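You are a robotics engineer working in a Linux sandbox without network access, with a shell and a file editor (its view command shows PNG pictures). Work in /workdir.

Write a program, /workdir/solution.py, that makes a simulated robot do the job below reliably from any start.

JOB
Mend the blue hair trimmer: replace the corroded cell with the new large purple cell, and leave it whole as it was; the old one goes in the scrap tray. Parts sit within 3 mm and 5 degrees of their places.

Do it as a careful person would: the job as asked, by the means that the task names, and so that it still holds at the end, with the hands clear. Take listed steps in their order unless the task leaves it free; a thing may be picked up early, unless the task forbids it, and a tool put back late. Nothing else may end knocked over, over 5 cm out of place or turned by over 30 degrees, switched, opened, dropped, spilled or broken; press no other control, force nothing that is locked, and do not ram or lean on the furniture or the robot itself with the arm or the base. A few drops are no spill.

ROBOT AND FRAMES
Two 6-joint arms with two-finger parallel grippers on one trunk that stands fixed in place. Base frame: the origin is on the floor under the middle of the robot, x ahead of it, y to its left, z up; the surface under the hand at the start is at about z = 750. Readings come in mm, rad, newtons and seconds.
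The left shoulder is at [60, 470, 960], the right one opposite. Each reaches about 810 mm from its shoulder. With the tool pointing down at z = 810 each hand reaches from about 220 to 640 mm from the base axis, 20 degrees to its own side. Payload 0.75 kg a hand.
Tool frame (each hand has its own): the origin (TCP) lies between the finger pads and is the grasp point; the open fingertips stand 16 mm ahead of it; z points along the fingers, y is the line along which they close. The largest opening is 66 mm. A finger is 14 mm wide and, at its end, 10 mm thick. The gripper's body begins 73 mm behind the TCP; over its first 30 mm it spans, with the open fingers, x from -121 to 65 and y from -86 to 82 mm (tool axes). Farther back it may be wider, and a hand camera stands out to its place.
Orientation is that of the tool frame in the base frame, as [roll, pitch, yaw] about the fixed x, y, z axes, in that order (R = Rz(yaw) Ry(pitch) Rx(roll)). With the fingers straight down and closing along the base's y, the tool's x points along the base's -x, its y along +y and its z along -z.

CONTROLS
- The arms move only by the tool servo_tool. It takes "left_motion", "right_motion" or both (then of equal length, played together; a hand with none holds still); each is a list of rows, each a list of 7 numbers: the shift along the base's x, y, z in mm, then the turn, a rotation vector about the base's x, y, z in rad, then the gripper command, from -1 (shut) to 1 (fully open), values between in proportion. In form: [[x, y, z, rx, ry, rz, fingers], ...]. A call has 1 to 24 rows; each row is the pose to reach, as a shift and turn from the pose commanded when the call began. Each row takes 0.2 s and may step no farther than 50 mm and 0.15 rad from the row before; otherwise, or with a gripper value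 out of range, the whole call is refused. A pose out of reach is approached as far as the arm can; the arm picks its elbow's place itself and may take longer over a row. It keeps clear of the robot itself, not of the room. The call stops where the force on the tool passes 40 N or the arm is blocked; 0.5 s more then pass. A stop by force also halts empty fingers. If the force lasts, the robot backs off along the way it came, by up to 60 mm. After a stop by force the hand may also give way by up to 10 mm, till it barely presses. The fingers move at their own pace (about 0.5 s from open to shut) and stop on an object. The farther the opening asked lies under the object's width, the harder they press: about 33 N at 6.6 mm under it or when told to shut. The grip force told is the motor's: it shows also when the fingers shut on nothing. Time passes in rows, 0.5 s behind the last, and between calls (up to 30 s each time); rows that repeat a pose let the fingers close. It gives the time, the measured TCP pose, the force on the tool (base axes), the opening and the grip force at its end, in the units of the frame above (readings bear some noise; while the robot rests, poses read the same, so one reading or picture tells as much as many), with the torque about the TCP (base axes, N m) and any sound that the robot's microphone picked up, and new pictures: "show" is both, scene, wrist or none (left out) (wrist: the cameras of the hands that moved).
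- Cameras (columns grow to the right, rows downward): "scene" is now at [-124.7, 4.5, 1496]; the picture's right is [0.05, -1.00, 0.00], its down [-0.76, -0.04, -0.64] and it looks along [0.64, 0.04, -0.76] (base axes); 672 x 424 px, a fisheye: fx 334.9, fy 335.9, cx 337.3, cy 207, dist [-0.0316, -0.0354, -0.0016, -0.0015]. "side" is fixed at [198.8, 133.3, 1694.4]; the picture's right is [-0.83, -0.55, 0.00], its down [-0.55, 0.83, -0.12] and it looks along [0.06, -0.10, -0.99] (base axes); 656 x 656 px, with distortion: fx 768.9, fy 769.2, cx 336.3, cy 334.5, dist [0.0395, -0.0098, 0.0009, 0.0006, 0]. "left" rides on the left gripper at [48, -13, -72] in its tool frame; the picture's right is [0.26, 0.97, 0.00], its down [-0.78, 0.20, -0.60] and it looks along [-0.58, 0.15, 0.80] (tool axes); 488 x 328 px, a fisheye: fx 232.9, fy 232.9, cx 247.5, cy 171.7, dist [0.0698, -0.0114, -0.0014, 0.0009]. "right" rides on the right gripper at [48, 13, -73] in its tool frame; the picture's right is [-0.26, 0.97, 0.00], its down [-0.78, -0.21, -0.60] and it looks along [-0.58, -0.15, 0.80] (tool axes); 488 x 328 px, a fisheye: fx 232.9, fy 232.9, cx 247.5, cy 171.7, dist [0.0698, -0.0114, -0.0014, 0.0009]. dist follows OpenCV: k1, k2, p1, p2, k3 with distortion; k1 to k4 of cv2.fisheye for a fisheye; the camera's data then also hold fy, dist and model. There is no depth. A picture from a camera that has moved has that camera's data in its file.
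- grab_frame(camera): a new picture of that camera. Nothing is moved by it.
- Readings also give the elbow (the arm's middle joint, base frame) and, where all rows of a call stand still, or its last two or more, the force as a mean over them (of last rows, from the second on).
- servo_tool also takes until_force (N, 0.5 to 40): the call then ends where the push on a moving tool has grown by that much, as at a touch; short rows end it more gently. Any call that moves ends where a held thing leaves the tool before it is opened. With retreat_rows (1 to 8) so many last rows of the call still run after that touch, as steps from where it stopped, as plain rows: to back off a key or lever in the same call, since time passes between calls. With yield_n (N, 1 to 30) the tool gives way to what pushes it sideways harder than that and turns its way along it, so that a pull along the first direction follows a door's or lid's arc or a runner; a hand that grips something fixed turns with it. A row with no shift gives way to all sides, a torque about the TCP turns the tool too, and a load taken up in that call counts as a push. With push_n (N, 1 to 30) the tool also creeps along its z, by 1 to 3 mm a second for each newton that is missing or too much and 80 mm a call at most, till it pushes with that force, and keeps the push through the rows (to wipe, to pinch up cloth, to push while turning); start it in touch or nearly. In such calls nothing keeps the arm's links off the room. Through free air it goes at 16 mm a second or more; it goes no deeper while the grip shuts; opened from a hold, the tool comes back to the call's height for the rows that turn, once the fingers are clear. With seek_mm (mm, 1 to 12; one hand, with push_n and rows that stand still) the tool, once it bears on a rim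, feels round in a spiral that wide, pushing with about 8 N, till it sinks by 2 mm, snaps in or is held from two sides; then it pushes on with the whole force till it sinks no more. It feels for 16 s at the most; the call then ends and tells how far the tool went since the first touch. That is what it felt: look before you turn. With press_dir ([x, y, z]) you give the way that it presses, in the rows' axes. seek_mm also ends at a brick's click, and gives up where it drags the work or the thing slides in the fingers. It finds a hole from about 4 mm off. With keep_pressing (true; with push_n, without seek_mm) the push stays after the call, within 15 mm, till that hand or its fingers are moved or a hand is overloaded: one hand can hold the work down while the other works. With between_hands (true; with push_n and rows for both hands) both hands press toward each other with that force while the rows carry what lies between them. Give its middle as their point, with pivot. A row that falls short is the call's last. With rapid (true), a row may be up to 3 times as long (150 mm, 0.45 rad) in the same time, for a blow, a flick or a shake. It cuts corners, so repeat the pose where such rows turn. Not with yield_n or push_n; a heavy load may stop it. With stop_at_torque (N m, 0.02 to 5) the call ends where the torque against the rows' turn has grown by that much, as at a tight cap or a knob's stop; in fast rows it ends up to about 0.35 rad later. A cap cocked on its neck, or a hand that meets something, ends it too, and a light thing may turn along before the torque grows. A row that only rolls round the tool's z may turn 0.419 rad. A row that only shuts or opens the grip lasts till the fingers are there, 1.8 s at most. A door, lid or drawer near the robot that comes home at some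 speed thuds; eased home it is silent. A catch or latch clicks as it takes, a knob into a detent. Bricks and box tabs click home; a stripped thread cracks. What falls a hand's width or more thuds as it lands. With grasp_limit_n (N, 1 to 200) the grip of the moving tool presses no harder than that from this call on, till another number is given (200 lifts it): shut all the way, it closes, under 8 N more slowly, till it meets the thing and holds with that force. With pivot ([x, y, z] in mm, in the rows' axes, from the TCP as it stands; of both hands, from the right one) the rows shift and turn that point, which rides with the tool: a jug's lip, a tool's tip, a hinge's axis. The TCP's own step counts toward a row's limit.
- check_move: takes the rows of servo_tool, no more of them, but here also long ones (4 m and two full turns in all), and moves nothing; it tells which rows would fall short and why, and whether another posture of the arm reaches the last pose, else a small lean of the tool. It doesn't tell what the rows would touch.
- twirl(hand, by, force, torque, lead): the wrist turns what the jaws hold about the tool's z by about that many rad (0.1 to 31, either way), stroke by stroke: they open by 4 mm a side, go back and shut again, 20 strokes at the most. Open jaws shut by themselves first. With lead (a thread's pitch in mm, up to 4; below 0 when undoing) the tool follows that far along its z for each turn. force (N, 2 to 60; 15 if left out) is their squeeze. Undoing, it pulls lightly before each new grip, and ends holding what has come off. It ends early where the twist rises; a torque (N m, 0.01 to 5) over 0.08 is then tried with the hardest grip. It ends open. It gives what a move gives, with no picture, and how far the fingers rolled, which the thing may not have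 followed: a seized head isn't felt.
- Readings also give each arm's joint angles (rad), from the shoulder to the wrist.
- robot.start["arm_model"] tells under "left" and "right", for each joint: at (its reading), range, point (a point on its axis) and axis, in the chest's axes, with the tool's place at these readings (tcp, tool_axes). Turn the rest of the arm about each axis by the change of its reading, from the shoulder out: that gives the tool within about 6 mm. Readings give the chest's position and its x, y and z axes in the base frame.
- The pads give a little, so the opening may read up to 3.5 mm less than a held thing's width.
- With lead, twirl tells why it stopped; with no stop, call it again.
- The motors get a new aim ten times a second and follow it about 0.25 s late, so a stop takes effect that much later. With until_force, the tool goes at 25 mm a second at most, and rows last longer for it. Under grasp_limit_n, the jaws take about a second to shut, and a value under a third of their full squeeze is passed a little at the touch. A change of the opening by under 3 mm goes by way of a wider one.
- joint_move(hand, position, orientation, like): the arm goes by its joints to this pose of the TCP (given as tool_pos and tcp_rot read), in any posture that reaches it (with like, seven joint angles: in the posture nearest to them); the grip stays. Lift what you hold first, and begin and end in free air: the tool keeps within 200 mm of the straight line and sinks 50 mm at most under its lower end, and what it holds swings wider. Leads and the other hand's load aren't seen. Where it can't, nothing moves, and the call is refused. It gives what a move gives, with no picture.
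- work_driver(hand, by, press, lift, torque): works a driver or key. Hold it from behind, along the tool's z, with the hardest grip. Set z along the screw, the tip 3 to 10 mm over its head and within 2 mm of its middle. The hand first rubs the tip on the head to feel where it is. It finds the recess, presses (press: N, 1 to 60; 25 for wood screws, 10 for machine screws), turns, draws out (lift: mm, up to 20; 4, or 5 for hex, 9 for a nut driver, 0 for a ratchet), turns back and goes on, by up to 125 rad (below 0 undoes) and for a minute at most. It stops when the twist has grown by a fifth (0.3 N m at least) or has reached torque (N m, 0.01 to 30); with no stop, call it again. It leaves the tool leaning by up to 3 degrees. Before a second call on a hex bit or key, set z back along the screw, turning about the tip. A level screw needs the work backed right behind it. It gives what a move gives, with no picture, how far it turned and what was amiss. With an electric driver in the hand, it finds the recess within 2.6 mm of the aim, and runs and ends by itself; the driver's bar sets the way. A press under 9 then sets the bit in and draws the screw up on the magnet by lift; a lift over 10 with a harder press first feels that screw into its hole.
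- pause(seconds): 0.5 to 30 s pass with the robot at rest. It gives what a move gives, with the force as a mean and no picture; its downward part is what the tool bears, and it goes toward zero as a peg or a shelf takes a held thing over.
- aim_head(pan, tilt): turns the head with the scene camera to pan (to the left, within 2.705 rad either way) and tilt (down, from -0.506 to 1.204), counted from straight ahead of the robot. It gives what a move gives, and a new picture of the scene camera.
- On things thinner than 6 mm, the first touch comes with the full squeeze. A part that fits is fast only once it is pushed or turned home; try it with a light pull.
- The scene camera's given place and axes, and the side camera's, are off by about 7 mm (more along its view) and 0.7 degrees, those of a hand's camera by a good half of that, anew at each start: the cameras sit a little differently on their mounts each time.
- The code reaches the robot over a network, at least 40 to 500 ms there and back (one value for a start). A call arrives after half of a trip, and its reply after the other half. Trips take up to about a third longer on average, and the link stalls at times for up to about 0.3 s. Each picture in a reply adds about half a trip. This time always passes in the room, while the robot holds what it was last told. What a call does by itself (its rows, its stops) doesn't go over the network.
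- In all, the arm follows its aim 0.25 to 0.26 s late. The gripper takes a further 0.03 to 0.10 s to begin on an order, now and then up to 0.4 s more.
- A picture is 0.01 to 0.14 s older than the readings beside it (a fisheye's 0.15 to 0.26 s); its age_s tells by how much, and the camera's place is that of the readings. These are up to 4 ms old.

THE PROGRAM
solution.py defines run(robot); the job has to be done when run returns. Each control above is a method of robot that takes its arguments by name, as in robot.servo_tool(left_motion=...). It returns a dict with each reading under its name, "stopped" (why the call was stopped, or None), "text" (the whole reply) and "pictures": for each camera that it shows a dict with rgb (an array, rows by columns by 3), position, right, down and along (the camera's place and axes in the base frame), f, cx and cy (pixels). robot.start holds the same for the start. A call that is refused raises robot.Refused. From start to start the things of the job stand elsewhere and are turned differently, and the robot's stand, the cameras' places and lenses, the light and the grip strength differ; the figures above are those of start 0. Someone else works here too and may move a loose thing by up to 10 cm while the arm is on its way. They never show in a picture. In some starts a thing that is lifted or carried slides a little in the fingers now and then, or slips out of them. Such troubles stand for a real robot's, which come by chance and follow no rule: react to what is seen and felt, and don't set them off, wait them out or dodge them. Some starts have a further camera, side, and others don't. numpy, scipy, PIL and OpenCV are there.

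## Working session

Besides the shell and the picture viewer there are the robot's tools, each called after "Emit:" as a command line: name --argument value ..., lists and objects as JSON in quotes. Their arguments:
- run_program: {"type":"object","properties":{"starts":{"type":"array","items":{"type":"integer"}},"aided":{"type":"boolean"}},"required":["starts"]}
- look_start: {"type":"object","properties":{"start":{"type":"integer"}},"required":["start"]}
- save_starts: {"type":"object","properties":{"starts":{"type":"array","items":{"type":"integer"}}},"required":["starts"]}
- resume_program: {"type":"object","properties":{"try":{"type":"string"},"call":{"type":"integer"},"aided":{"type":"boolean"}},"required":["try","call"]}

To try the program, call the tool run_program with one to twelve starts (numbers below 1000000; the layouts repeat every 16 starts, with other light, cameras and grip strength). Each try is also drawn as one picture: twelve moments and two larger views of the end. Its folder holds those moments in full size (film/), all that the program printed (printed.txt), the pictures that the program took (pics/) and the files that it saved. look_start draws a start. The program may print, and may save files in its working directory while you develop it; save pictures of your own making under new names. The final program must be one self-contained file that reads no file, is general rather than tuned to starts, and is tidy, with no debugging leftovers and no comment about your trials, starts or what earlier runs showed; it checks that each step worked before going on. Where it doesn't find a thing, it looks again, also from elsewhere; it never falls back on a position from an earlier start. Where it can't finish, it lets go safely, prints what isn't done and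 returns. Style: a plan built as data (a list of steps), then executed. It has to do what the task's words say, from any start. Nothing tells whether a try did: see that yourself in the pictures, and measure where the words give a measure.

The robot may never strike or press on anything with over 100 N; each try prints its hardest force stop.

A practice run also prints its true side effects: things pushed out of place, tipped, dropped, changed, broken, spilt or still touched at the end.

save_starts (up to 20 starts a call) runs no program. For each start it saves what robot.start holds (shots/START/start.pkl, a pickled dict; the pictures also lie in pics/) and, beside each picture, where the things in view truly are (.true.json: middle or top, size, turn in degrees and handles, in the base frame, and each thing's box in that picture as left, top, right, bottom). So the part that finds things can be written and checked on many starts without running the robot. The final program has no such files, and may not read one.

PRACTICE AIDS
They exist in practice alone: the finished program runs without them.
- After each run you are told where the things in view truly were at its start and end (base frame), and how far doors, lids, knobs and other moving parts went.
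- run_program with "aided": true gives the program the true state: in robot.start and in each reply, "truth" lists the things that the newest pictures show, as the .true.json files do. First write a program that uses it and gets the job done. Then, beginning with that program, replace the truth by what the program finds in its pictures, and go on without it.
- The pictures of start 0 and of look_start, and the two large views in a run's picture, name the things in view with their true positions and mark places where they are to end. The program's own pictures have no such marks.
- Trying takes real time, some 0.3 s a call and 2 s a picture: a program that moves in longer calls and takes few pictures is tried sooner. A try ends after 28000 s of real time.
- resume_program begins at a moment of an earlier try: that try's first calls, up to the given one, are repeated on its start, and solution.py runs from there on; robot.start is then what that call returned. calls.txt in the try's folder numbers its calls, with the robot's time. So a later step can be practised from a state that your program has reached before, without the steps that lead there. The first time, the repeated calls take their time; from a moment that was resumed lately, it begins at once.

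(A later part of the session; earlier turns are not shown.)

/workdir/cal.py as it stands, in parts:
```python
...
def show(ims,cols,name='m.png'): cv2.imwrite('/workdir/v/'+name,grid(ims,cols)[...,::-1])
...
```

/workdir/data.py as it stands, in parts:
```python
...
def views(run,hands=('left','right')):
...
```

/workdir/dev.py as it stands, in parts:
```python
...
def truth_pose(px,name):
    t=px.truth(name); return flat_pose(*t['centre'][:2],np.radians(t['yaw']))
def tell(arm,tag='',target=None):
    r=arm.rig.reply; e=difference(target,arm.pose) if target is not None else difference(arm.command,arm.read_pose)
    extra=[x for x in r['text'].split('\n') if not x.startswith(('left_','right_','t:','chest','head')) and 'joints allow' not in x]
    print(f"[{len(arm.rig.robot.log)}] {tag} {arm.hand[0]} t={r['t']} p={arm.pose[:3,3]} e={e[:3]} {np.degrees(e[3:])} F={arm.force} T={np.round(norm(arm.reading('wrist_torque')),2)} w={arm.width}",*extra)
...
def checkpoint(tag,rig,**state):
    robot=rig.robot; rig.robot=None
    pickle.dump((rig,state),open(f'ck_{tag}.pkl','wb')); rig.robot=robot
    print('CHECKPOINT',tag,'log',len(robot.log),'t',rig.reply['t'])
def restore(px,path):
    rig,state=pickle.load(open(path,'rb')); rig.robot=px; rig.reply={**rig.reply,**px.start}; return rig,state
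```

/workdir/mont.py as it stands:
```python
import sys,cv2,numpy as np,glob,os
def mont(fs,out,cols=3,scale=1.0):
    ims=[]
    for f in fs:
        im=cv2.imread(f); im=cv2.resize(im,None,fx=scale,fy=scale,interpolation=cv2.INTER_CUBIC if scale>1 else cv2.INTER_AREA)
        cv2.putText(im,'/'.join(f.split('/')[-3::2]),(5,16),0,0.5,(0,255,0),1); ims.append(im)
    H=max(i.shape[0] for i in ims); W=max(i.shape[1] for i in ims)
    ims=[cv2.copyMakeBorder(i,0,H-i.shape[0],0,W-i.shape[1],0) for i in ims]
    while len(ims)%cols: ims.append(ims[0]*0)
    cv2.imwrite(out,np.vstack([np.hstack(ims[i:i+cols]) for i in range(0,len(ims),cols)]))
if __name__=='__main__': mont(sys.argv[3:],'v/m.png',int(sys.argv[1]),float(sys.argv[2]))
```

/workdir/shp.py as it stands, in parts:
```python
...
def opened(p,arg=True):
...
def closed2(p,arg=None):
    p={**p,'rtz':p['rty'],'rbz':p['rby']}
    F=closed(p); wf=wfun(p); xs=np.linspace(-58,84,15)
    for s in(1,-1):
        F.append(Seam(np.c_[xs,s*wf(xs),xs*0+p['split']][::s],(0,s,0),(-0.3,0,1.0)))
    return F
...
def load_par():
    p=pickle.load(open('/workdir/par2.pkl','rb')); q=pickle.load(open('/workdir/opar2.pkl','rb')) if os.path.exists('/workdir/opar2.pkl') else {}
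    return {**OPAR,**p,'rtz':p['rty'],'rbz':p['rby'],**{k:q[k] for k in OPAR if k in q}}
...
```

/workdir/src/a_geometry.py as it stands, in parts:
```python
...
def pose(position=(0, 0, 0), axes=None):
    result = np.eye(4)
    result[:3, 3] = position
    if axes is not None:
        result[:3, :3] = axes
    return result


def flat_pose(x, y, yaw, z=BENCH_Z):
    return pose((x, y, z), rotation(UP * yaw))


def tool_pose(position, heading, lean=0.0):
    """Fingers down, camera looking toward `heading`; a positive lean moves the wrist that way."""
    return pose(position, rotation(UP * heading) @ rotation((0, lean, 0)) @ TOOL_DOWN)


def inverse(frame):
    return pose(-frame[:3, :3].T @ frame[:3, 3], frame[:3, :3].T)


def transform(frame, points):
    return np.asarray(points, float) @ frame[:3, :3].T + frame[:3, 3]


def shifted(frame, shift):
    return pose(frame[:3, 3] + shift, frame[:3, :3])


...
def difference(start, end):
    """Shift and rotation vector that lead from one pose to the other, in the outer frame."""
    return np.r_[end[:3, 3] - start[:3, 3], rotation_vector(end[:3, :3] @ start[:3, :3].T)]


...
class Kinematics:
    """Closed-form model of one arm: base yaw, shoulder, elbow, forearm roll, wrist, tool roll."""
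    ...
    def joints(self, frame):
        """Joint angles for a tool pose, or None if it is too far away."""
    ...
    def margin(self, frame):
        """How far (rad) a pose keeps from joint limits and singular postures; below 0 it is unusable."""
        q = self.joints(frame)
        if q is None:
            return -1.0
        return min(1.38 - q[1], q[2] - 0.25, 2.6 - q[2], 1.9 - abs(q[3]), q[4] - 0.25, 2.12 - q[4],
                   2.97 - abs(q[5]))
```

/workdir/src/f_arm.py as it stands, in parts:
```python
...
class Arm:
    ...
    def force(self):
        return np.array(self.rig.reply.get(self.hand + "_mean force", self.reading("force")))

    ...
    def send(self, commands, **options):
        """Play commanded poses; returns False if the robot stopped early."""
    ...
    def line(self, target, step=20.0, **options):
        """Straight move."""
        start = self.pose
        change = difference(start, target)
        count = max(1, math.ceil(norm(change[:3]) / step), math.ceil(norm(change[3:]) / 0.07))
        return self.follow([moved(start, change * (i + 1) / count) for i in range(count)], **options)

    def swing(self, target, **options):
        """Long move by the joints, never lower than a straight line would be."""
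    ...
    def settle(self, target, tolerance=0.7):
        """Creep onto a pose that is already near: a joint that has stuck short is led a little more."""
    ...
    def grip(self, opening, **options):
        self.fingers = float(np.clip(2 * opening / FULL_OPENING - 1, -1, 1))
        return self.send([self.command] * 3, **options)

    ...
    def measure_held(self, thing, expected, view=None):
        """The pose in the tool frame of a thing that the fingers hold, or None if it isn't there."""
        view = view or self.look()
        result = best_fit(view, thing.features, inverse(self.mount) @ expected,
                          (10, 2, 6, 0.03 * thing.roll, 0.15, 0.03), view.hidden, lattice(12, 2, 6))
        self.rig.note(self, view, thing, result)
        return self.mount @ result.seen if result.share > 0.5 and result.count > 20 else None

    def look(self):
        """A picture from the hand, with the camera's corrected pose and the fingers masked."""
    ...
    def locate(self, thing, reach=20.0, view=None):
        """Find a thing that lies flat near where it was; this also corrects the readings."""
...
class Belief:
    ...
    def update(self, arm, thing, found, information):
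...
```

```bash
cd /workdir && cut -c1-200 runs/021_start13/out.txt | tail -48; python3 - <<'E'
from shp import *
vs=views('021_start13')
ims=[]
for v in vs[3:10]+vs[-3:]:
    ims.append(cv2.resize((255*np.clip(v.rgb[20:290,130:350]/200,0,1)**0.45).astype(np.uint8),None,fx=1.8,fy=1.8,interpolation=cv2.INTER_CUBIC))
show(ims,5)
E
```

```text
[1]  l t=128.2 p=[388.7   4.  771. ] e=[ 9.3 -0.3  8.5] [-0.8 -1.2  0.1] F=[-2.2  6.  16.8] T=0.49 w=45.2
[2]  l t=129.5 p=[388.6   3.9 771. ] e=[-0.1 -0.1  0. ] [ 0.  -0.1 -0.2] F=[-3.9  5.3 10. ] T=0.29 w=45.2
[7]  r t=143.5 p=[ 379.  -231.8  778.8] e=[-2.6  0.2 -0.1] [-0.3  0.4  0.1] F=[0.2 0.3 0.4] T=0.14 w=17.0
[8]  r t=144.7 p=[ 380.9 -230.8  773. ] e=[-6.2 -2.  -4.2] [-0.7  1.2  0.4] F=[-3.6 -1.8  1.2] T=0.16 w=17.0
[15] see r empty 0.81/151 at [387.  -21.3 747.6] -82.8 d=[ 0.3 -1.2 -2.4] [-1.4 -0.1  3.1] err=[-3.1  0.6 -3.6] [ 0.4 -2.5  1.5]
[17] see r empty 0.71/157 at [387.3 -20.2 750.8] -84.6 d=[0.3 0.4 0.8] [-0.4 -0.   0. ] err=[-4.1  1.  -2.8] [ 0.4 -2.3  0.2]
[19] see r empty 0.80/148 at [385.9 -16.9 749.5] -85.5 d=[-1.2  3.6 -0.5] [ 1.4  0.1 -0.8] err=[-4.3  0.6 -3.8] [ 0.6 -2.4  0.2]
[21] see r empty 0.74/121 at [388.7 -25.3 749.1] -86.0 d=[ 1.6 -4.8 -0.9] [ 0.1  0.  -1.3] err=[-2.5 -2.4 -2.1] [-0.1 -2.5  0.8]
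[23] see r empty 0.77/135 at [391.2 -22.3 748.1] -86.6 d=[ 4.1 -1.8 -1.9] [-1.7 -0.2 -1.9] err=[-2.9  2.5 -1.1] [-0.1 -2.4  2. ]
[25] see r empty 0.70/154 at [384.1 -20.  754.3] -82.9 d=[-2.9  0.5  4.3] [2.7 0.3 1.8] err=[-5.3  3.1 -1.1] [ 1.3 -2.7  3.6]
[27] see r empty 0.84/146 at [386.6 -19.8 750.9] -84.7 d=[-0.4  0.7  0.9] [-1.4 -0.1 -0. ] err=[-4.2  4.1 -2.7] [-1.2 -2.9  2.1]
[29] see r empty 0.83/147 at [386.8 -20.4 745. ] -82.4 d=[-0.3  0.1 -5. ] [-3.2 -0.3  2.3] err=[-3.7  3.1 -4.7] [-0.7 -2.8  2. ]
[31] see r cell 1.00/66 at [311.  -13.2 758.6] -114.3 d=[-3.  -0.2 -0.4] [ 1.  -0.4 -3.3] err=[-4.6 -1.3 -2.3] [ 1.7 -2.3 -0.3]
[34] see r cell 0.89/77 at [312.5 -14.1 759.6] -113.6 d=[ 0.1 -0.9  0.6] [ 0.8 -0.3 -1.2] err=[-3.1 -0.7 -1.8] [ 1.3 -2.2  1.1]
[36] see r cell 0.84/89 at [312.8 -13.  760.2] -112.3 d=[0.3 0.4 1.2] [ 1.2 -0.5  0.4] err=[-3.1  0.5 -2.1] [ 0.7 -2.2  1.6]
[38] at cell r t=190.7 p=[313.3 -12.  770. ] e=[ 0.1 -0.4  0. ] [0.2 0.1 0.1] F=[ 2.1  5.3 -2.4] T=0.18 w=35.6
[39] grip r t=192.3 p=[314.1 -12.3 770.1] e=[ 0.9 -0.7  0.1] [0.2 0.1 0.1] F=[ 1.6  3.4 -0.6] T=0.12 w=16.5
[41] see r cell 0.86/56 at [315.4 -13.2 805.1] -113.2 d=[ 2.9  0.2 46.1] [ 2.  -0.9 -0.6] err=[-3.1  0.3 -2.7] [ 0.4 -2.   1.3]
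[ 1.1  0.3 -1.4 -0.   0.   0. ]
[43] see r empty 0.77/128 at [387.4 -22.3 752.7] -84.5 d=[ 0.1 -1.8  2.7] [-3.5 -0.3 -0.1] err=[-3.1  0.3 -2.7] [ 0.4 -2.   1.3]
[45] see r empty 0.74/131 at [387.4 -21.  749.3] -83.8 d=[ 0.1 -0.5 -0.7] [-0.8 -0.1  0.6] err=[-2.8 -0.1 -7.2] [ 2.3 -1.9  1.6]
CHECKPOINT a log 46 t 200.8
[47] ins 14 [-0.4  1.7 14.2] r t=202.0 p=[393.5 -70.4 786.4] e=[ 1.6  0.6 14.2] [-0.1 -0.2 -0.1] F=[-4.1 -3.9  0.8] T=0.14 w=16.5
[48] ins 10 [-0.1 -0.6  8.3] r t=203.4 p=[391.3 -71.  780.5] e=[-0.6  0.   8.3] [-0.   0.1 -0.1] F=[1.2 0.  0.4] T=0.16 w=16.5
[49] ins 7 [ 0.4 -1.4  5. ] r t=204.7 p=[390.6 -71.5 777.2] e=[-1.3 -0.5  5. ] [-0.1  0.3  0. ] F=[-1.3 -0.9  0.9] T=0.16 w=16.5
[50] ins 4 [ 0.2 -0.8  3.4] r t=205.9 p=[391.2 -71.3 775.6] e=[-0.7 -0.3  3.4] [-0.1  0.2  0. ] F=[-1.9 -1.2  2.6] T=0.15 w=16.5
[51] ins 1 [ 0.1 -0.4  2. ] r t=207.1 p=[391.5 -71.1 774.2] e=[-0.4 -0.1  2. ] [-0.3 -0.1 -0.1] F=[-3.  -3.   4.9] T=0.13 w=16.5
[52] ins -2 [-0.1  0.3 -0.8] r t=208.2 p=[392.2 -70.9 771.4] e=[ 0.3  0.1 -0.8] [-0.  0. -0.] F=[-1.2 -2.9  4.9] T=0.13 w=16.5
[53] ins -5 [-1.4  1.  -1.6] r t=209.7 p=[392.7 -69.6 770.6] e=[ 0.8  1.4 -1.6] [ 0.4 -0.3  0. ] F=[-0.5 -1.   8.5] T=0.17 w=16.5
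[54] ins -8 [-2.2  1.8 -1.7] r t=211.1 p=[393.4 -68.8 770.5] e=[ 1.5  2.2 -1.7] [ 0.7 -0.4  0.1] F=[-0.2 -1.6 11.1] T=0.15 w=16.5
[55] ins -12 [-3.   2.6 -2.3] r t=212.8 p=[394.1 -67.9 769.9] e=[ 2.2  3.1 -2.3] [ 0.9 -0.6 -0. ] F=[-3.4 -3.6 15. ] T=0.19 w=16.5 heard: snap
CHECKPOINT b log 56 t 212.8
```

View /workdir/v/m.png

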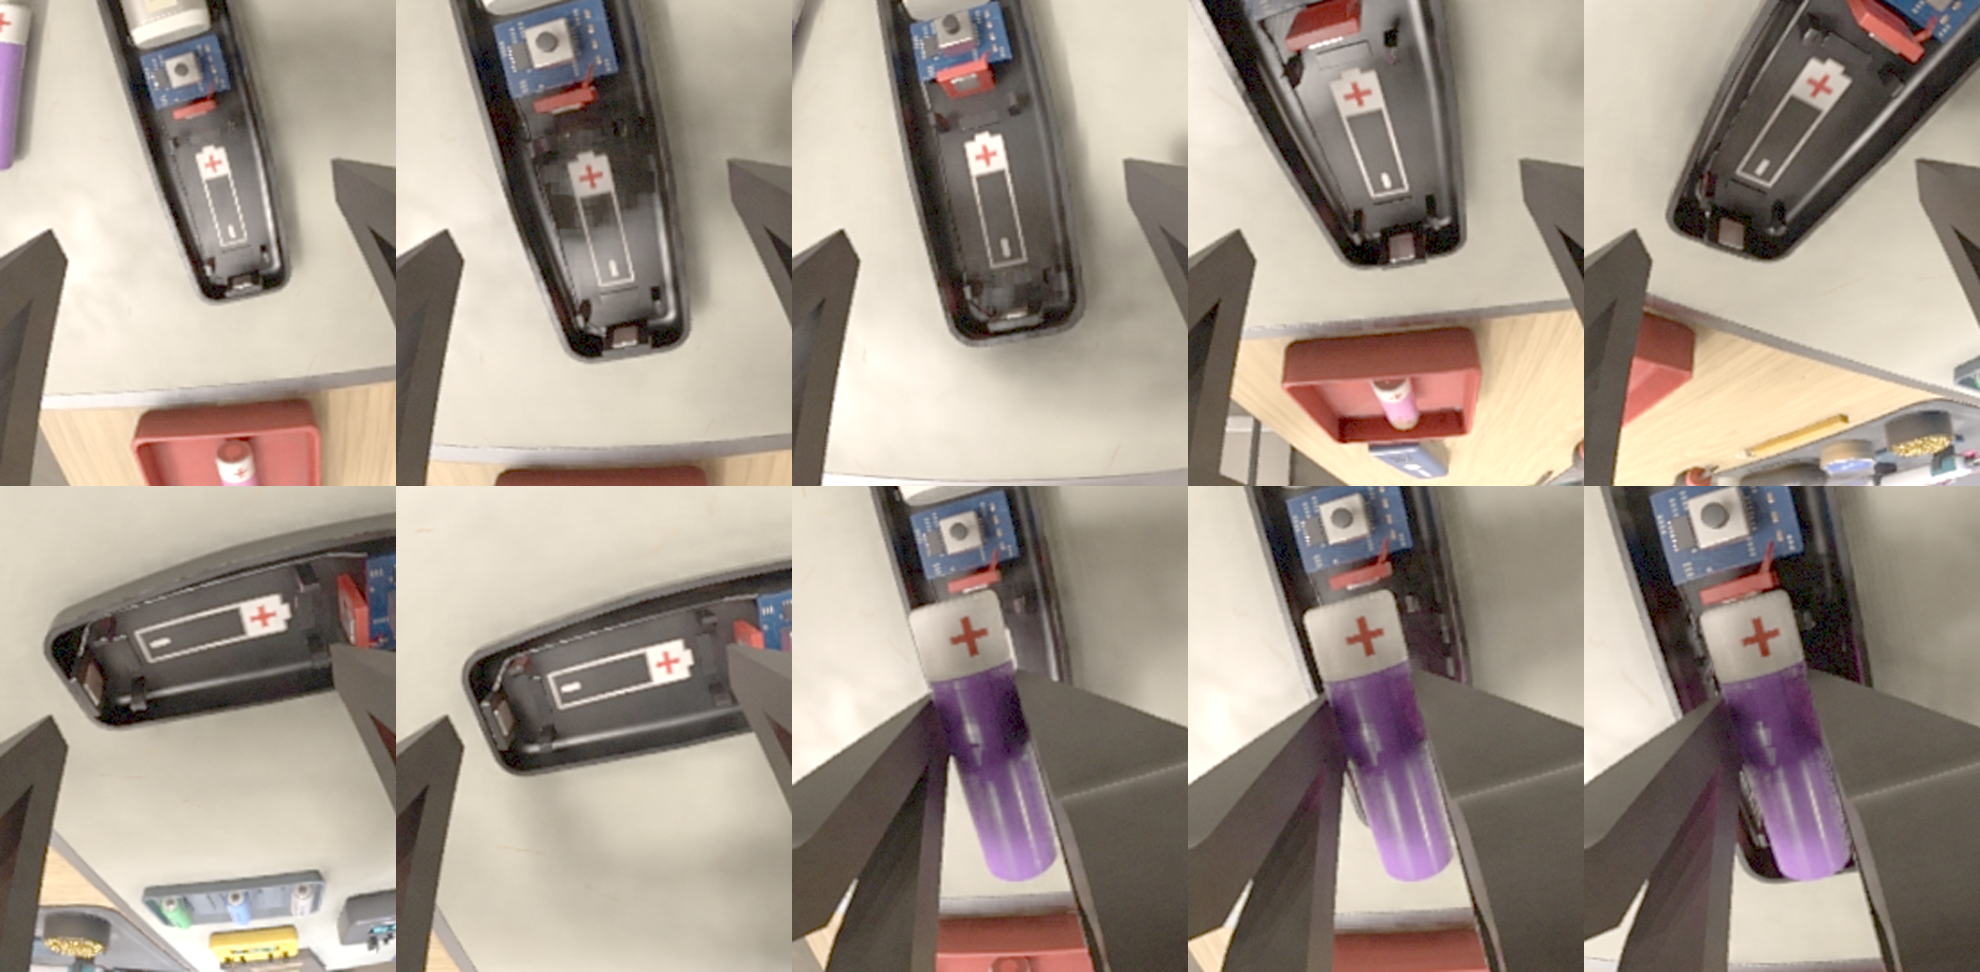

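```bash
cd /workdir && cat >> shp.py <<'E'
TIP=(3.7,0,16.4)
def tipped(p,hd,lean):
    G=tool_pose((0,0,0),hd,lean); return shifted(G,np.array(p,float)-transform(G,TIP))
def survey(a,T,poses):
    for hd,ln,p in poses:
        P=T.pose@tool_pose(p,hd,ln)
        if a.margin(P)>0.03: a.swing(P); a.locate(T)
E
cat > solution.py <<'E'
import sys; sys.path.insert(0,'/workdir')
from shp import *
par=load_par(); par.update(m0=-47,m1=-11.4,mw=13.1,mz=23,cz=13,cx=52.5,c0=-31.6,c1=32.5,cb=-17.4,cr=8.9)
@harness
def run(px):
    rig,S=restore(px,'/workdir/runs/021_start13/ck_b.pkl'); L,R=rig.left,rig.right; T,C=S['T'],S['C']
    R.line(R.pose); tell(R); R.grip(20); tell(R); R.line(shifted(R.pose,UP*20),step=5); tell(R); R.line(shifted(R.pose,UP*40)); R.grip(66)
    T.name='loaded'; T.features=opened(par); T.put(T.pose,4); R.locate(T)
    G=tipped((5,0,16),0,0.3)
    R.swing(shifted(C.pose@G,UP*70)); R.locate(C); R.line(shifted(C.pose@G,UP*22)); R.locate(C); R.line(C.pose@G,step=8); R.settle(C.pose@G); tell(R,'at cover',C.pose@G); R.grip(0); tell(R,'grip',C.pose@G)
    R.line(shifted(R.pose,UP*60)); held=R.measure_held(C,inverse(G)); print(difference(inverse(G),held))
    P=lambda dz,dy=0,dx=0: T.pose@pose((dx,dy,dz))@inverse(held)
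    R.swing(P(45,-55)); R.locate(T); R.line(P(45,55)); R.locate(T); R.line(P(40,0,40)); R.locate(T); R.line(P(22,0,3)); R.locate(T); R.settle(P(20,0,1))
    checkpoint('a',rig,T=T,C=C,held=held)
    for dz in (15,10,7,4,1,-2,-5,-8,-12,-16,-20):
        R.line(P(dz),step=4); tell(R,'ins %d '%dz+str((inverse(T.pose)@R.pose@held)[:3,3]),P(0))
        if R.force[2]>25 or 'snap' in rig.reply['text']: break
    R.look(); R.line(R.pose); R.grip(66); R.line(shifted(R.pose,UP*50)); T.features=closed2(par); T.name='closed'; R.locate(T)
    checkpoint('b',rig,T=T,C=C,held=held)
E
```

```text
(no output)
```

Emit:
resume_program --try "runs/021_start13" --call 147 --aided true

```text
start 13: the program ran to its end; ended at 238 s after 18 calls; force stops 0; side effects: none; picture: runs/022_start13/film.png
truly, at the start (base frame, mm): large trimmer shell middle [388.0, -22.0, 764.0], turned -84.0 degrees; large purple cell middle [314.0, -13.0, 759.0], turned -111.0 degrees; blue trimmer cover middle [390.0, -40.0, 769.0], turned -84.0 degrees; scrap tray top [380.0, -235.0, 754.0], turned -90.0 degrees; scrap tray middle [380.0, -235.0, 762.0], turned -90.0 degrees; new parts tray middle [375.0, 170.0, 756.0], turned -90.0 degrees; flux brush middle [568.0, -303.0, 754.0], turned -92.0 degrees; battery cell middle [605.0, -130.0, 759.0], turned -180.0 degrees; battery cell middle [605.0, -88.0, 759.0], turned -180.0 degrees; spare cell tray middle [605.0, -90.0, 754.0], turned 90.0 degrees; brass wool pot middle [634.0, -218.0, 766.0], turned 90.0 degrees; battery cell middle [605.0, -46.0, 759.0], turned -180.0 degrees; flux tin lid middle [634.0, -298.0, 768.0], turned 90.0 degrees; flux tin middle [634.0, -298.0, 761.0], turned 90.0 degrees; charger button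 middle [658.0, 70.0, 775.0], slid to -0.0 (shut 0.0, open 1.0); cell charger plug middle [625.0, 277.0, 806.0], turned 0.0 degrees
truly, at the end (base frame, mm): large trimmer shell middle [390.0, -19.0, 764.0], turned -83.0 degrees; large trimmer motor middle [386.0, 12.0, 763.0], turned -83.0 degrees; switch board middle [391.0, -22.0, 764.0], turned -83.0 degrees; large purple cell middle [397.0, -72.0, 764.0], turned -82.0 degrees; blue trimmer cover middle [360.0, -520.0, 760.0], turned -80.0 degrees; corroded cell middle [382.0, -234.0, 763.0], turned -88.0 degrees; scrap tray top [380.0, -235.0, 754.0], turned -90.0 degrees; scrap tray middle [380.0, -235.0, 762.0], turned -90.0 degrees; stubby screwdriver middle [568.0, -460.0, 766.0], turned 95.0 degrees; flux brush middle [568.0, -303.0, 754.0], turned -92.0 degrees; computer mouse middle [635.0, -400.0, 772.0], turned 174.0 degrees; clear tape roll middle [632.0, -498.0, 762.0], turned 90.0 degrees; flux tin lid middle [634.0, -298.0, 768.0], turned 90.0 degrees; contact cleaner can middle [634.0, -558.0, 853.0], turned 90.0 degrees; new parts tray middle [375.0, 170.0, 756.0], turned -90.0 degrees; brass wool pot middle [634.0, -218.0, 766.0], turned 90.0 degrees
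truly, parts that move: charger button slides from 0 (shut) to 1 (open) mm: -0 at the start, -0 to -0 on the way, -0 at the end; combination pliers handle turns from 0 (shut) to 28 (open) degrees: 0 at the start, 0 to 0 on the way, 0 at the end
Traceback (most recent call last):
  File "/workdir/dev.py", line 25, in run
    try: fn(px)
         ~~^^^^
  File "solution.py", line 11, in run
    R.line(shifted(R.pose,UP*60)); held=R.measure_held(C,inverse(G)); print(difference(inverse(G),held))
                                                                            ~~~~~~~~~~^^^^^^^^^^^^^^^^^
  File "/workdir/src/a_geometry.py", line 67, in difference
    return np.r_[end[:3, 3] - start[:3, 3], rotation_vector(end[:3, :3] @ start[:3, :3].T)]
                 ~~~^^^^^^^
TypeError: 'NoneType' object is not subscriptable
```

```bash
cd /workdir && cut -c1-200 runs/022_start13/out.txt | tail -48; python3 mont.py 4 0.5 $(ls runs/022_start13/ov/*.jpg | tail -8)
```

```text
[1]  r t=212.9 p=[394.6 -68.3 769.9] e=[1.2 2.5 7.6] [ 0.6 -0.2  0. ] F=[-2.5 -2.9 13.4] T=0.17 w=16.4
[2]  r t=214.3 p=[394.5 -68.7 767.1] e=[1.1 2.1 4.8] [ 0.5 -0.1 -0. ] F=[-0.3 -0.7 10.5] T=0.21 w=19.3
[3]  r t=216.1 p=[396.  -68.8 787.5] e=[ -5.3  -7.1 -22. ] [-1.9  1.7 -0.2] F=[-0.3  0.8 -2.4] T=0.12 w=19.3
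[6] see r loaded 0.74/189 at [388.1 -17.4 746.1] -83.8 d=[ 0.9  3.1 -3.9] [0.8 0.1 0.6] err=[-3.2  0.1 -7.1] [ 2.7 -1.9  1.4]
[8] see r cover 0.99/146 at [ 375.1 -399.7  738.4] -81.3 d=[-6.   1.  -1.9] [ 2.2  0.7 -1.1] err=[-3.4 -0.3 -2.5] [ 2.  -1.9  1.4]
[10] see r cover 0.24/45 at [ 364.6 -415.4  740.9] -87.7 d=[-15.7 -14.3   0.6] [ 0.5  0.  -7.4] err=[0.8 1.7 0.1] [ 0.3 -2.7  2.3]
[15] at cover r t=234.0 p=[ 382.7 -414.7  770.2] e=[ 0.1 -0.5 -0.7] [-0.2 -0.2 -0.2] F=[-2.  -0.8  1.4] T=0.12 w=66.0
[16] grip r t=235.8 p=[ 383.  -414.5  769.7] e=[ 0.4 -0.3 -1.2] [-0.1 -0.2  0. ] F=[-2.6  0.2  1.2] T=0.13 w=0.0
[18] see r cover 0.05/5 at [ 380.7 -389.5  798.7] -80.4 d=[ 0.5 11.6 58.4] [ 0.  -0.6 -0.1] err=[0.8 1.7 0.1] [ 0.3 -2.7  2.3]
Traceback (most recent call last):
  File "/workdir/dev.py", line 25, in run
    try: fn(px)
         ~~^^^^
  File "solution.py", line 11, in run
    R.line(shifted(R.pose,UP*60)); held=R.measure_held(C,inverse(G)); print(difference(inverse(G),held))
                                                                            ~~~~~~~~~~^^^^^^^^^^^^^^^^^
  File "/workdir/src/a_geometry.py", line 67, in difference
    return np.r_[end[:3, 3] - start[:3, 3], rotation_vector(end[:3, :3] @ start[:3, :3].T)]
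                 ~~~^^^^^^^
TypeError: 'NoneType' object is not subscriptable
```

View /workdir/v/m.png

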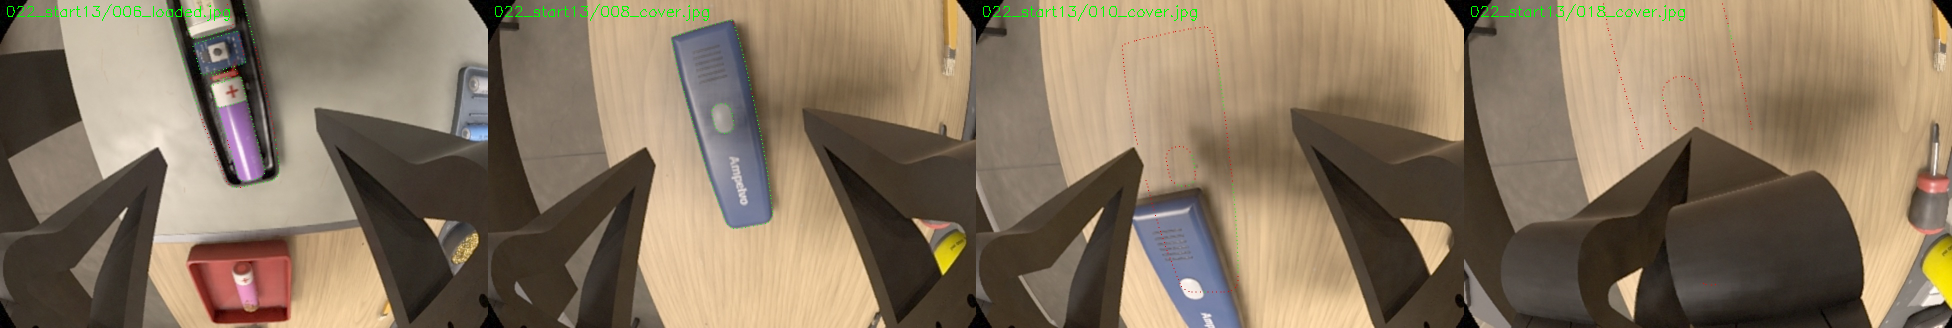

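```bash
cd /workdir && cat > solution.py <<'E'
import sys; sys.path.insert(0,'/workdir')
from shp import *
par=load_par(); par.update(m0=-47,m1=-11.4,mw=13.1,mz=23,cz=13,cx=52.5,c0=-31.6,c1=32.5,cb=-17.4,cr=8.9)
@harness
def run(px):
    rig,S=restore(px,'/workdir/runs/021_start13/ck_b.pkl'); L,R=rig.left,rig.right; T,C=S['T'],S['C']
    R.send([R.read_pose]*2); tell(R); R.grip(20); tell(R); R.line(shifted(R.pose,UP*20),step=5); tell(R); R.line(shifted(R.pose,UP*40)); R.grip(66)
    T.name='loaded'; T.features=opened(par); T.put(T.pose,4); R.locate(T)
    G=tipped((5,0,16),0,0.3)
    R.swing(shifted(C.pose@G,UP*70)); R.locate(C); R.line(shifted(C.pose@G,UP*22))
    if not R.locate(C):
        C.put(shifted(truth_pose(px,'blue trimmer cover')@pose((-17,0,0)),-UP*9.7),5)
        R.line(shifted(C.pose@G,UP*70)); R.locate(C); R.line(shifted(C.pose@G,UP*22)); R.locate(C)
    R.line(C.pose@G,step=8); R.settle(C.pose@G); tell(R,'at cover',C.pose@G); R.grip(0); tell(R,'grip',C.pose@G)
    R.line(shifted(R.pose,UP*60)); held=R.measure_held(C,inverse(G)); print(difference(inverse(G),held))
    P=lambda dz,dy=0,dx=0: T.pose@pose((dx,dy,dz))@inverse(held)
    R.swing(P(45,-55)); R.locate(T); R.line(P(45,55)); R.locate(T); R.line(P(40,0,40)); R.locate(T); R.line(P(22,0,3)); R.look(); R.settle(P(20,0,1))
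    checkpoint('a',rig,T=T,C=C,held=held)
    for dz in (15,10,7,4,1,-2,-5,-8,-12,-16,-20):
        R.line(P(dz),step=4); tell(R,'ins %d '%dz+str((inverse(T.pose)@R.pose@held)[:3,3]),P(0))
        if R.force[2]>25 or 'snap' in rig.reply['text']: break
    R.look(); R.send([R.read_pose]*2); R.grip(66); R.line(shifted(R.pose,UP*50)); T.features=closed2(par); T.name='closed'; R.locate(T)
    checkpoint('b',rig,T=T,C=C,held=held)
E
```

```text
(no output)
```

Emit:
resume_program --try "runs/021_start13" --call 147 --aided true

```text
start 13: the program ran to its end; ended at 273 s after 43 calls; force stops 0; side effects: none; picture: runs/023_start13/film.png
truly, at the start (base frame, mm): large trimmer shell middle [388.0, -22.0, 764.0], turned -84.0 degrees; large purple cell middle [314.0, -13.0, 759.0], turned -111.0 degrees; blue trimmer cover middle [390.0, -40.0, 769.0], turned -84.0 degrees; scrap tray top [380.0, -235.0, 754.0], turned -90.0 degrees; scrap tray middle [380.0, -235.0, 762.0], turned -90.0 degrees; new parts tray middle [375.0, 170.0, 756.0], turned -90.0 degrees; flux brush middle [568.0, -303.0, 754.0], turned -92.0 degrees; battery cell middle [605.0, -130.0, 759.0], turned -180.0 degrees; battery cell middle [605.0, -88.0, 759.0], turned -180.0 degrees; spare cell tray middle [605.0, -90.0, 754.0], turned 90.0 degrees; brass wool pot middle [634.0, -218.0, 766.0], turned 90.0 degrees; battery cell middle [605.0, -46.0, 759.0], turned -180.0 degrees; flux tin lid middle [634.0, -298.0, 768.0], turned 90.0 degrees; flux tin middle [634.0, -298.0, 761.0], turned 90.0 degrees; charger button middle [658.0, 70.0, 775.0], slid to -0.0 (shut 0.0, open 1.0); cell charger plug middle [625.0, 277.0, 806.0], turned 0.0 degrees
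truly, at the end (base frame, mm): large trimmer shell middle [393.0, -19.0, 764.0], turned -86.0 degrees; large trimmer motor middle [391.0, 13.0, 763.0], turned -86.0 degrees; switch board middle [393.0, -22.0, 764.0], turned -86.0 degrees; blue trimmer cover middle [394.0, -36.0, 769.0], turned -86.0 degrees; corroded cell middle [382.0, -234.0, 763.0], turned -88.0 degrees; scrap tray top [380.0, -235.0, 754.0], turned -90.0 degrees; scrap tray middle [380.0, -235.0, 762.0], turned -90.0 degrees; new parts tray middle [375.0, 170.0, 756.0], turned -90.0 degrees; battery cell middle [605.0, -46.0, 759.0], turned -180.0 degrees; battery cell middle [605.0, -88.0, 759.0], turned -180.0 degrees; spare cell tray middle [605.0, -90.0, 754.0], turned 90.0 degrees; battery cell middle [605.0, -130.0, 759.0], turned -180.0 degrees; charger button middle [658.0, 70.0, 775.0], slid to -0.0 (shut 0.0, open 1.0); cell charger middle [670.0, 40.0, 768.0], turned -90.0 degrees; cell charger spring contact middle [687.0, 62.0, 780.0], slid to -0.6 (shut -1.0, open 2.0); flux brush middle [568.0, -303.0, 754.0], turned -92.0 degrees
truly, parts that move: charger button slides from 0 (shut) to 1 (open) mm: -0 at the start, -0 to -0 on the way, -0 at the end; combination pliers handle turns from 0 (shut) to 28 (open) degrees: 0 at the start, 0 to 0 on the way, 0 at the end; cell charger spring contact slides from -1 (shut) to 2 (open) mm: -0.6 at the start, -0.6 to -0.6 on the way, -0.6 at the end
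```

```bash
cd /workdir && cut -c1-200 runs/023_start13/out.txt | tail -48; python3 mont.py 3 0.6 $(ls runs/023_start13/ov/*.jpg | tail -5) $(ls runs/023_start13/pics/*right.png | tail -3|head -1)
```

```text
[1]  r t=212.9 p=[394.6 -68.4 770.2] e=[0.1 0.  0. ] [0. 0. 0.] F=[-1.8 -1.3  8.4] T=0.25 w=16.4
[2]  r t=214.3 p=[394.1 -68.9 767.9] e=[-0.4 -0.5 -2.3] [-0.2  0.2 -0. ] F=[-0.2 -0.4  3.8] T=0.09 w=19.4
[3]  r t=216.1 p=[394.4 -68.6 788.1] e=[ -6.6  -6.6 -22.2] [-1.9  2.1 -0.2] F=[-1.  -0.3 -2.9] T=0.16 w=19.9
[6] see r loaded 0.72/181 at [390.2 -16.7 747.1] -87.1 d=[ 3.   3.8 -2.9] [ 1.6  0.1 -2.7] err=[-3.2  0.1 -7.1] [ 2.7 -1.9  1.4]
[8] see r cover 0.99/145 at [ 375.2 -400.7  738.4] -81.1 d=[-5.9  0.  -1.9] [ 1.8  0.5 -0.9] err=[-3.7 -0.2 -2.8] [ 1.3 -1.9  1.7]
[10] see r cover 0.26/48 at [ 363.7 -403.9  739.7] -87.0 d=[-16.5  -2.8  -0.6] [ 0.1  0.1 -6.7] err=[ 0.6  2.1 -0.4] [-0.1 -2.4  2.5]
[12] see r cover 0.99/150 at [ 359.8 -497.2  740.3] -80.4 d=[2.8 6.1 0. ] [ 0.2  0.  -0.4] err=[ 0.6  2.1 -0.4] [-0.1 -2.4  2.5]
[14] see r cover 0.96/185 at [ 358.8 -500.7  741. ] -80.3 d=[-0.3 -1.8  0.7] [ 0.3 -0.3 -0. ] err=[-0.1  0.7 -0.4] [-0.2 -2.4  2.6]
[18] at cover r t=237.7 p=[ 361.3 -512.7  770.6] e=[-0.  -0.3 -0.3] [ 0.2 -0.2  0.1] F=[ 0.4  0.4 -0.9] T=0.09 w=66.0
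[19] grip r t=239.3 p=[ 360.9 -512.6  770.5] e=[-0.4 -0.2 -0.4] [ 0.1 -0.  -0.2] F=[ 0.5 -0.5  0.3] T=0.11 w=44.6
[21] see r cover 0.93/173 at [ 361.9 -499.1  805.4] -80.1 d=[ 2.9  0.1 65.1] [-0.1 -1.1  0.1] err=[ 0.4  2.3 -1. ] [-0.5 -2.1  2.6]
[ 0.5  0.2 -1.4 -0.   0.  -0. ]
[23] see r loaded 0.78/104 at [394.7 -19.8 751.4] -86.6 d=[ 2.8 -1.2  1.4] [ 1.1  0.1 -0.4] err=[ 0.4  2.3 -1. ] [-0.5 -2.1  2.6]
[25] see r loaded 0.43/90 at [391.2 -18.7 752.3] -85.5 d=[-1.3  0.3  2.3] [0.7 0.  0.8] err=[-1.4  3.5 -2.3] [-0.9 -2.   3.1]
[27] see r loaded 0.16/47 at [387.1 -33.6 753.6] -90.4 d=[ -5.5 -14.6   3.6] [-0.4 -0.  -4.1] err=[-1.4  3.5 -2.3] [-0.9 -2.   3.1]
CHECKPOINT a log 33 t 261.2
[34] ins 15 [ 1.1  1.5 14.1] r t=262.6 p=[394.8 -33.4 793.2] e=[ 1.4 -1.1 14. ] [ 0.1 -0.1 -0.2] F=[-2.1 -2.6  0.1] T=0.19 w=44.6
[35] ins 10 [1.1 1.3 8.1] r t=264.1 p=[394.7 -33.3 787.3] e=[ 1.3 -1.   8.1] [ 0.  -0.  -0.2] F=[-3.  -4.1  1.7] T=0.13 w=44.6
[36] ins 7 [0.9 0.8 5.7] r t=265.4 p=[394.2 -33.1 784.9] e=[ 0.8 -0.8  5.7] [-0.1  0.  -0.2] F=[-3.1 -2.1  0.9] T=0.13 w=44.6
[37] ins 4 [-1.1 -0.1  3. ] r t=266.6 p=[393.2 -31.2 782.2] e=[-0.2  1.1  3. ] [ 0.   0.1 -0.2] F=[-3.3 -2.8  2.5] T=0.22 w=44.6
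[38] ins 1 [-1.7  0.4  1.7] r t=267.8 p=[393.5 -30.8 780.8] e=[0.1 1.5 1.6] [ 0.4 -0.2 -0.2] F=[1.1 2.1 3.4] T=0.34 w=44.6 heard: snap
[43] see r closed 0.99/175 at [392.1 -18.4 749.8] -86.3 d=[-0.5  0.6 -0.2] [-1.2 -0.1  0. ] err=[-1.4  3.5 -2.3] [-0.9 -2.   3.1]
CHECKPOINT b log 43 t 272.7
```

View /workdir/v/m.png

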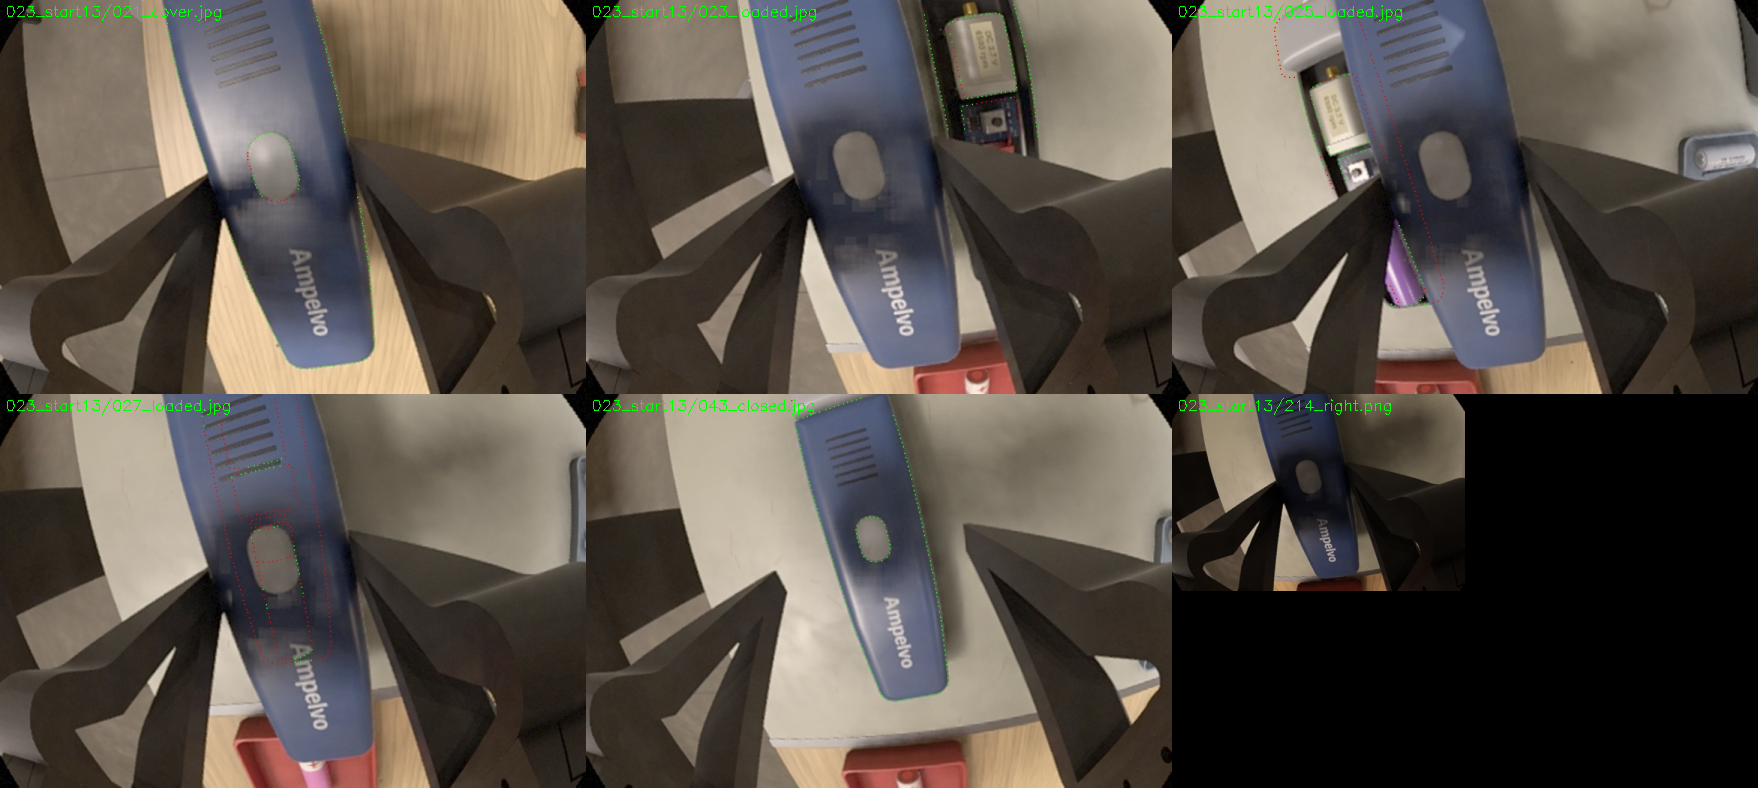

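```bash
cd /workdir && python3 - <<'E'
import json,glob
for i in range(16):
    T={}
    for f in glob.glob(f'shots/{i}/pics/*.true.json'):
        for t in json.load(open(f))['things']:
            if 'centre' in t: T.setdefault(t['name'],t)
    def s(n): 
        t=T.get(n); return f"({t['centre'][0]:.0f},{t['centre'][1]:.0f},{t.get('yaw',0):.0f})" if t else '-'
    print(i,'trim',s('large trimmer shell'),'cell',s('large purple cell'),'tray',s('scrap tray'),'white',s('new parts tray'),'spare',s('spare cell tray'),'brush',s('flux brush'),'side' if glob.glob(f'shots/{i}/pics/*side.png') else '')
E
python3 - <<'E'
import sys; sys.path.insert(0,'/workdir')
from shp import *
st=pickle.load(open('/workdir/shots/13/start.pkl','rb')); k=Kinematics(st,'left'); print(k.shoulder,k.upper,k.fore,k.hand); print(st['arm_model']['left']['range'])
import glob
print(sorted(glob.glob('/workdir/runs/*/pics/*scene.png'))[:40])
E
```

```text
0 trim (416,158,-58) cell (294,191,111) tray (313,-21,107) white (325,320,-90) spare (555,60,90) brush (518,-153,-92) side
1 trim (475,71,-90) cell (374,96,171) tray (380,-185,-90) white (375,220,-90) spare (605,-40,90) brush (568,-253,-92) side
2 trim (459,29,-10) cell (370,303,-55) tray (430,-185,-90) white (425,220,-90) spare (655,-40,90) brush (618,-253,-92) side
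3 trim (363,41,-57) cell (230,123,3) tray (280,-185,-90) white (275,220,-90) spare (505,-40,90) brush (468,-253,-92) side
4 trim (353,22,-104) cell (251,-60,76) tray (280,-185,-90) white (275,220,-90) spare - brush (468,-253,-92) side
5 trim (408,15,-118) cell (363,272,120) tray (421,-165,104) white (375,170,-90) spare (605,-90,90) brush (568,-303,-92) side
6 trim (381,90,-63) cell (368,423,153) tray (330,-85,-90) white (325,320,-90) spare - brush (518,-153,-92) side
7 trim (357,77,-127) cell (329,199,11) tray (330,-135,-90) white (325,270,-90) spare (555,10,90) brush (518,-203,-92) side
8 trim (423,-24,-129) cell (387,131,36) tray (430,-185,-90) white (425,220,-90) spare - brush (618,-253,-92) side
9 trim (387,-56,-168) cell (318,45,77) tray (380,-235,-90) white (375,170,-90) spare - brush (568,-303,-92) side
10 trim (396,-44,-129) cell (278,6,-82) tray (330,-235,-90) white (325,170,-90) spare (555,-90,90) brush (518,-303,-92) side
11 trim (487,88,-133) cell (556,223,82) tray (430,-85,-90) white (425,320,-90) spare (655,60,90) brush (618,-153,-92) side
12 trim (405,95,-118) cell (296,244,116) tray (380,-135,-90) white (375,270,-90) spare (605,10,90) brush (568,-203,-92) side
13 trim (388,-22,-84) cell (314,-13,-111) tray (380,-235,-90) white (375,170,-90) spare (605,-90,90) brush (568,-303,-92) side
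14 trim (427,4,-103) cell (542,-110,77) tray (430,-235,-90) white (425,170,-90) spare - brush - side
15 trim (400,100,-38) cell (281,388,149) tray (308,-48,-179) white (325,270,-90) spare (555,10,90) brush (518,-203,-92) side
[ 59.9 469.9 960. ] 305.9152006684205 299.9695651228637 199.8291520274256
[[-3.05433, 3.05433], [-1.81514, 1.22173], [0.0, 0.0], [0.03491, 3.10669], [-3.05433, 3.05433], [-1.8326, 2.19911], [-3.05433, 3.05433]]
['/workdir/runs/002_start0/pics/000_scene.png', '/workdir/runs/002_start0/pics/002_scene.png', '/workdir/runs/002_start0/pics/005_scene.png', '/workdir/runs/003_start0/pics/000_scene.png', '/workdir/runs/003_start0/pics/020_scene.png', '/workdir/runs/003_start0/pics/021_scene.png', '/workdir/runs/004_start1/pics/000_scene.png', '/workdir/runs/004_start1/pics/010_scene.png', '/workdir/runs/004_start1/pics/016_scene.png', '/workdir/runs/004_start1/pics/019_scene.png', '/workdir/runs/004_start1/pics/020_scene.png', '/workdir/runs/005_start4/pics/000_scene.png', '/workdir/runs/005_start4/pics/010_scene.png', '/workdir/runs/005_start4/pics/016_scene.png', '/workdir/runs/005_start4/pics/019_scene.png', '/workdir/runs/005_start4/pics/020_scene.png', '/workdir/runs/006_start4/pics/017_scene.png', '/workdir/runs/006_start4/pics/020_scene.png', '/workdir/runs/006_start4/pics/032_scene.png', '/workdir/runs/006_start4/pics/033_scene.png', '/workdir/runs/007_start4/pics/018_scene.png', '/workdir/runs/007_start4/pics/026_scene.png', '/workdir/runs/007_start4/pics/027_scene.png', '/workdir/runs/008_start13/pics/000_scene.png', '/workdir/runs/008_start13/pics/008_scene.png', '/workdir/runs/008_start13/pics/014_scene.png', '/workdir/runs/008_start13/pics/028_scene.png', '/workdir/runs/008_start13/pics/029_scene.png', '/workdir/runs/009_start13/pics/045_scene.png',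 '/workdir/runs/010_start13/pics/000_scene.png', '/workdir/runs/010_start4/pics/000_scene.png', '/workdir/runs/011_start14/pics/000_scene.png', '/workdir/runs/011_start14/pics/003_scene.png', '/workdir/runs/011_start3/pics/000_scene.png', '/workdir/runs/011_start3/pics/003_scene.png', '/workdir/runs/012_start1/pics/000_scene.png', '/workdir/runs/012_start10/pics/000_scene.png', '/workdir/runs/012_start2/pics/000_scene.png', '/workdir/runs/012_start5/pics/000_scene.png', '/workdir/runs/012_start6/pics/000_scene.png']
```

```bash
cd /workdir && cat > t12.py <<'E'
from shp import *
st=pickle.load(open('/workdir/shots/13/start.pkl','rb')); KL=Kinematics(st,'left'); KR=Kinematics(st,'right')
GN=tool_pose((-78,0,22),math.pi,0.5); GS=tool_pose((-22,0,18.5),math.pi,0.58); GC=tool_pose((-22,0,30.5),0,0.5); GO=tipped((43,0,7),0,0.3)
print('best margin over yaw; yaw range with margin>0.08')
for y in range(160,-121,-40):
    row=[]
    for x in range(280,521,40):
        ok=[];best=(-9,0,0)
        for yaw in range(-180,0,5):
            T=flat_pose(x,y,np.radians(yaw))
            ms=[min(k.margin(shifted(T@G,UP*h)) for h in(0,60)) for k,G in((KL,GN),(KL,GS),(KR,GC),(KR,GO))]
            if min(ms)>0.08: ok.append(yaw)
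            best=max(best,(min(ms),yaw,int(np.argmin(ms))))
        row.append(f"{best[0]:5.2f}/{best[2]} "+(f"{ok[0]:4d}..{ok[-1]:4d}" if ok else ' '*10))
    print(f'{y:4d}',' | '.join(row))
for nm,k,G in(('GN',KL,GN),('GS',KL,GS),('GC',KR,GC),('GO',KR,GO)):
    for yaw in(-120,-90,-60): print(nm,yaw,np.round(k.joints(flat_pose(380,0,np.radians(yaw))@G),2).tolist())
E
python3 t12.py
```

```text
best margin over yaw; yaw range with margin>0.08
 160 -0.01/2            | -1.00/2            | -1.00/2            | -1.00/2            | -1.00/2            | -1.00/2            | -1.00/2           
 120  0.19/2 -155.. -85 |  0.13/2 -140.. -85 |  0.03/2            | -1.00/2            | -1.00/2            | -1.00/2            | -1.00/2           
  80  0.32/2 -180.. -90 |  0.27/2 -175.. -85 |  0.20/2 -160.. -80 |  0.12/2 -145.. -95 | -0.02/2            | -1.00/2            | -1.00/2           
  40  0.36/0 -175.. -15 |  0.32/0 -165.. -30 |  0.32/2 -150.. -80 |  0.25/2 -140.. -75 |  0.16/2 -115.. -90 |  0.04/2            | -1.00/2           
   0  0.29/1 -165..  -5 |  0.23/0 -155.. -10 |  0.31/2 -145.. -25 |  0.35/2 -135.. -75 |  0.26/2 -115.. -65 |  0.15/2 -105.. -90 | -0.04/2           
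 -40  0.38/3 -155..  -5 |  0.33/3 -145..  -5 |  0.27/1 -135.. -10 |  0.33/1 -115.. -25 |  0.29/1 -110.. -45 |  0.18/2  -95.. -65 |  0.01/1           
 -80  0.36/1  -90..  -5 |  0.34/1 -100..  -5 |  0.30/1 -105..  -5 |  0.27/1 -110.. -10 |  0.22/1  -95.. -30 |  0.13/1  -75.. -65 | -0.01/2           
-120  0.30/1  -90.. -10 |  0.26/1  -95.. -15 |  0.24/1 -105.. -20 |  0.17/1  -90.. -30 |  0.09/1  -70.. -45 | -0.03/1            | -1.00/0           
GN -120 [-0.67, 1.05, 1.09, -0.6, 1.01, -1.38]
GN -90 [-0.75, 0.84, 1.53, -0.76, 0.54, -1.7]
GN -60 [-0.94, 0.75, 1.72, -0.29, 0.18, -2.76]
GS -120 [-0.75, 1.1, 1.04, -0.7, 0.98, -1.4]
GS -90 [-0.81, 0.94, 1.38, -0.84, 0.53, -1.71]
GS -60 [-0.95, 0.87, 1.52, -0.31, 0.17, -2.75]
GC -120 [0.96, 0.97, 1.23, 0.1, 0.44, 2.98]
GC -90 [0.89, 1.01, 1.14, 0.52, 0.65, 2.1]
GC -60 [0.85, 1.12, 0.94, 0.57, 1.0, 1.6]
GO -120 [0.96, 0.86, 1.42, 0.05, 0.56, 3.01]
GO -90 [0.84, 0.92, 1.3, 0.31, 0.71, 2.2]
GO -60 [0.78, 1.07, 1.01, 0.34, 1.01, 1.66]
```

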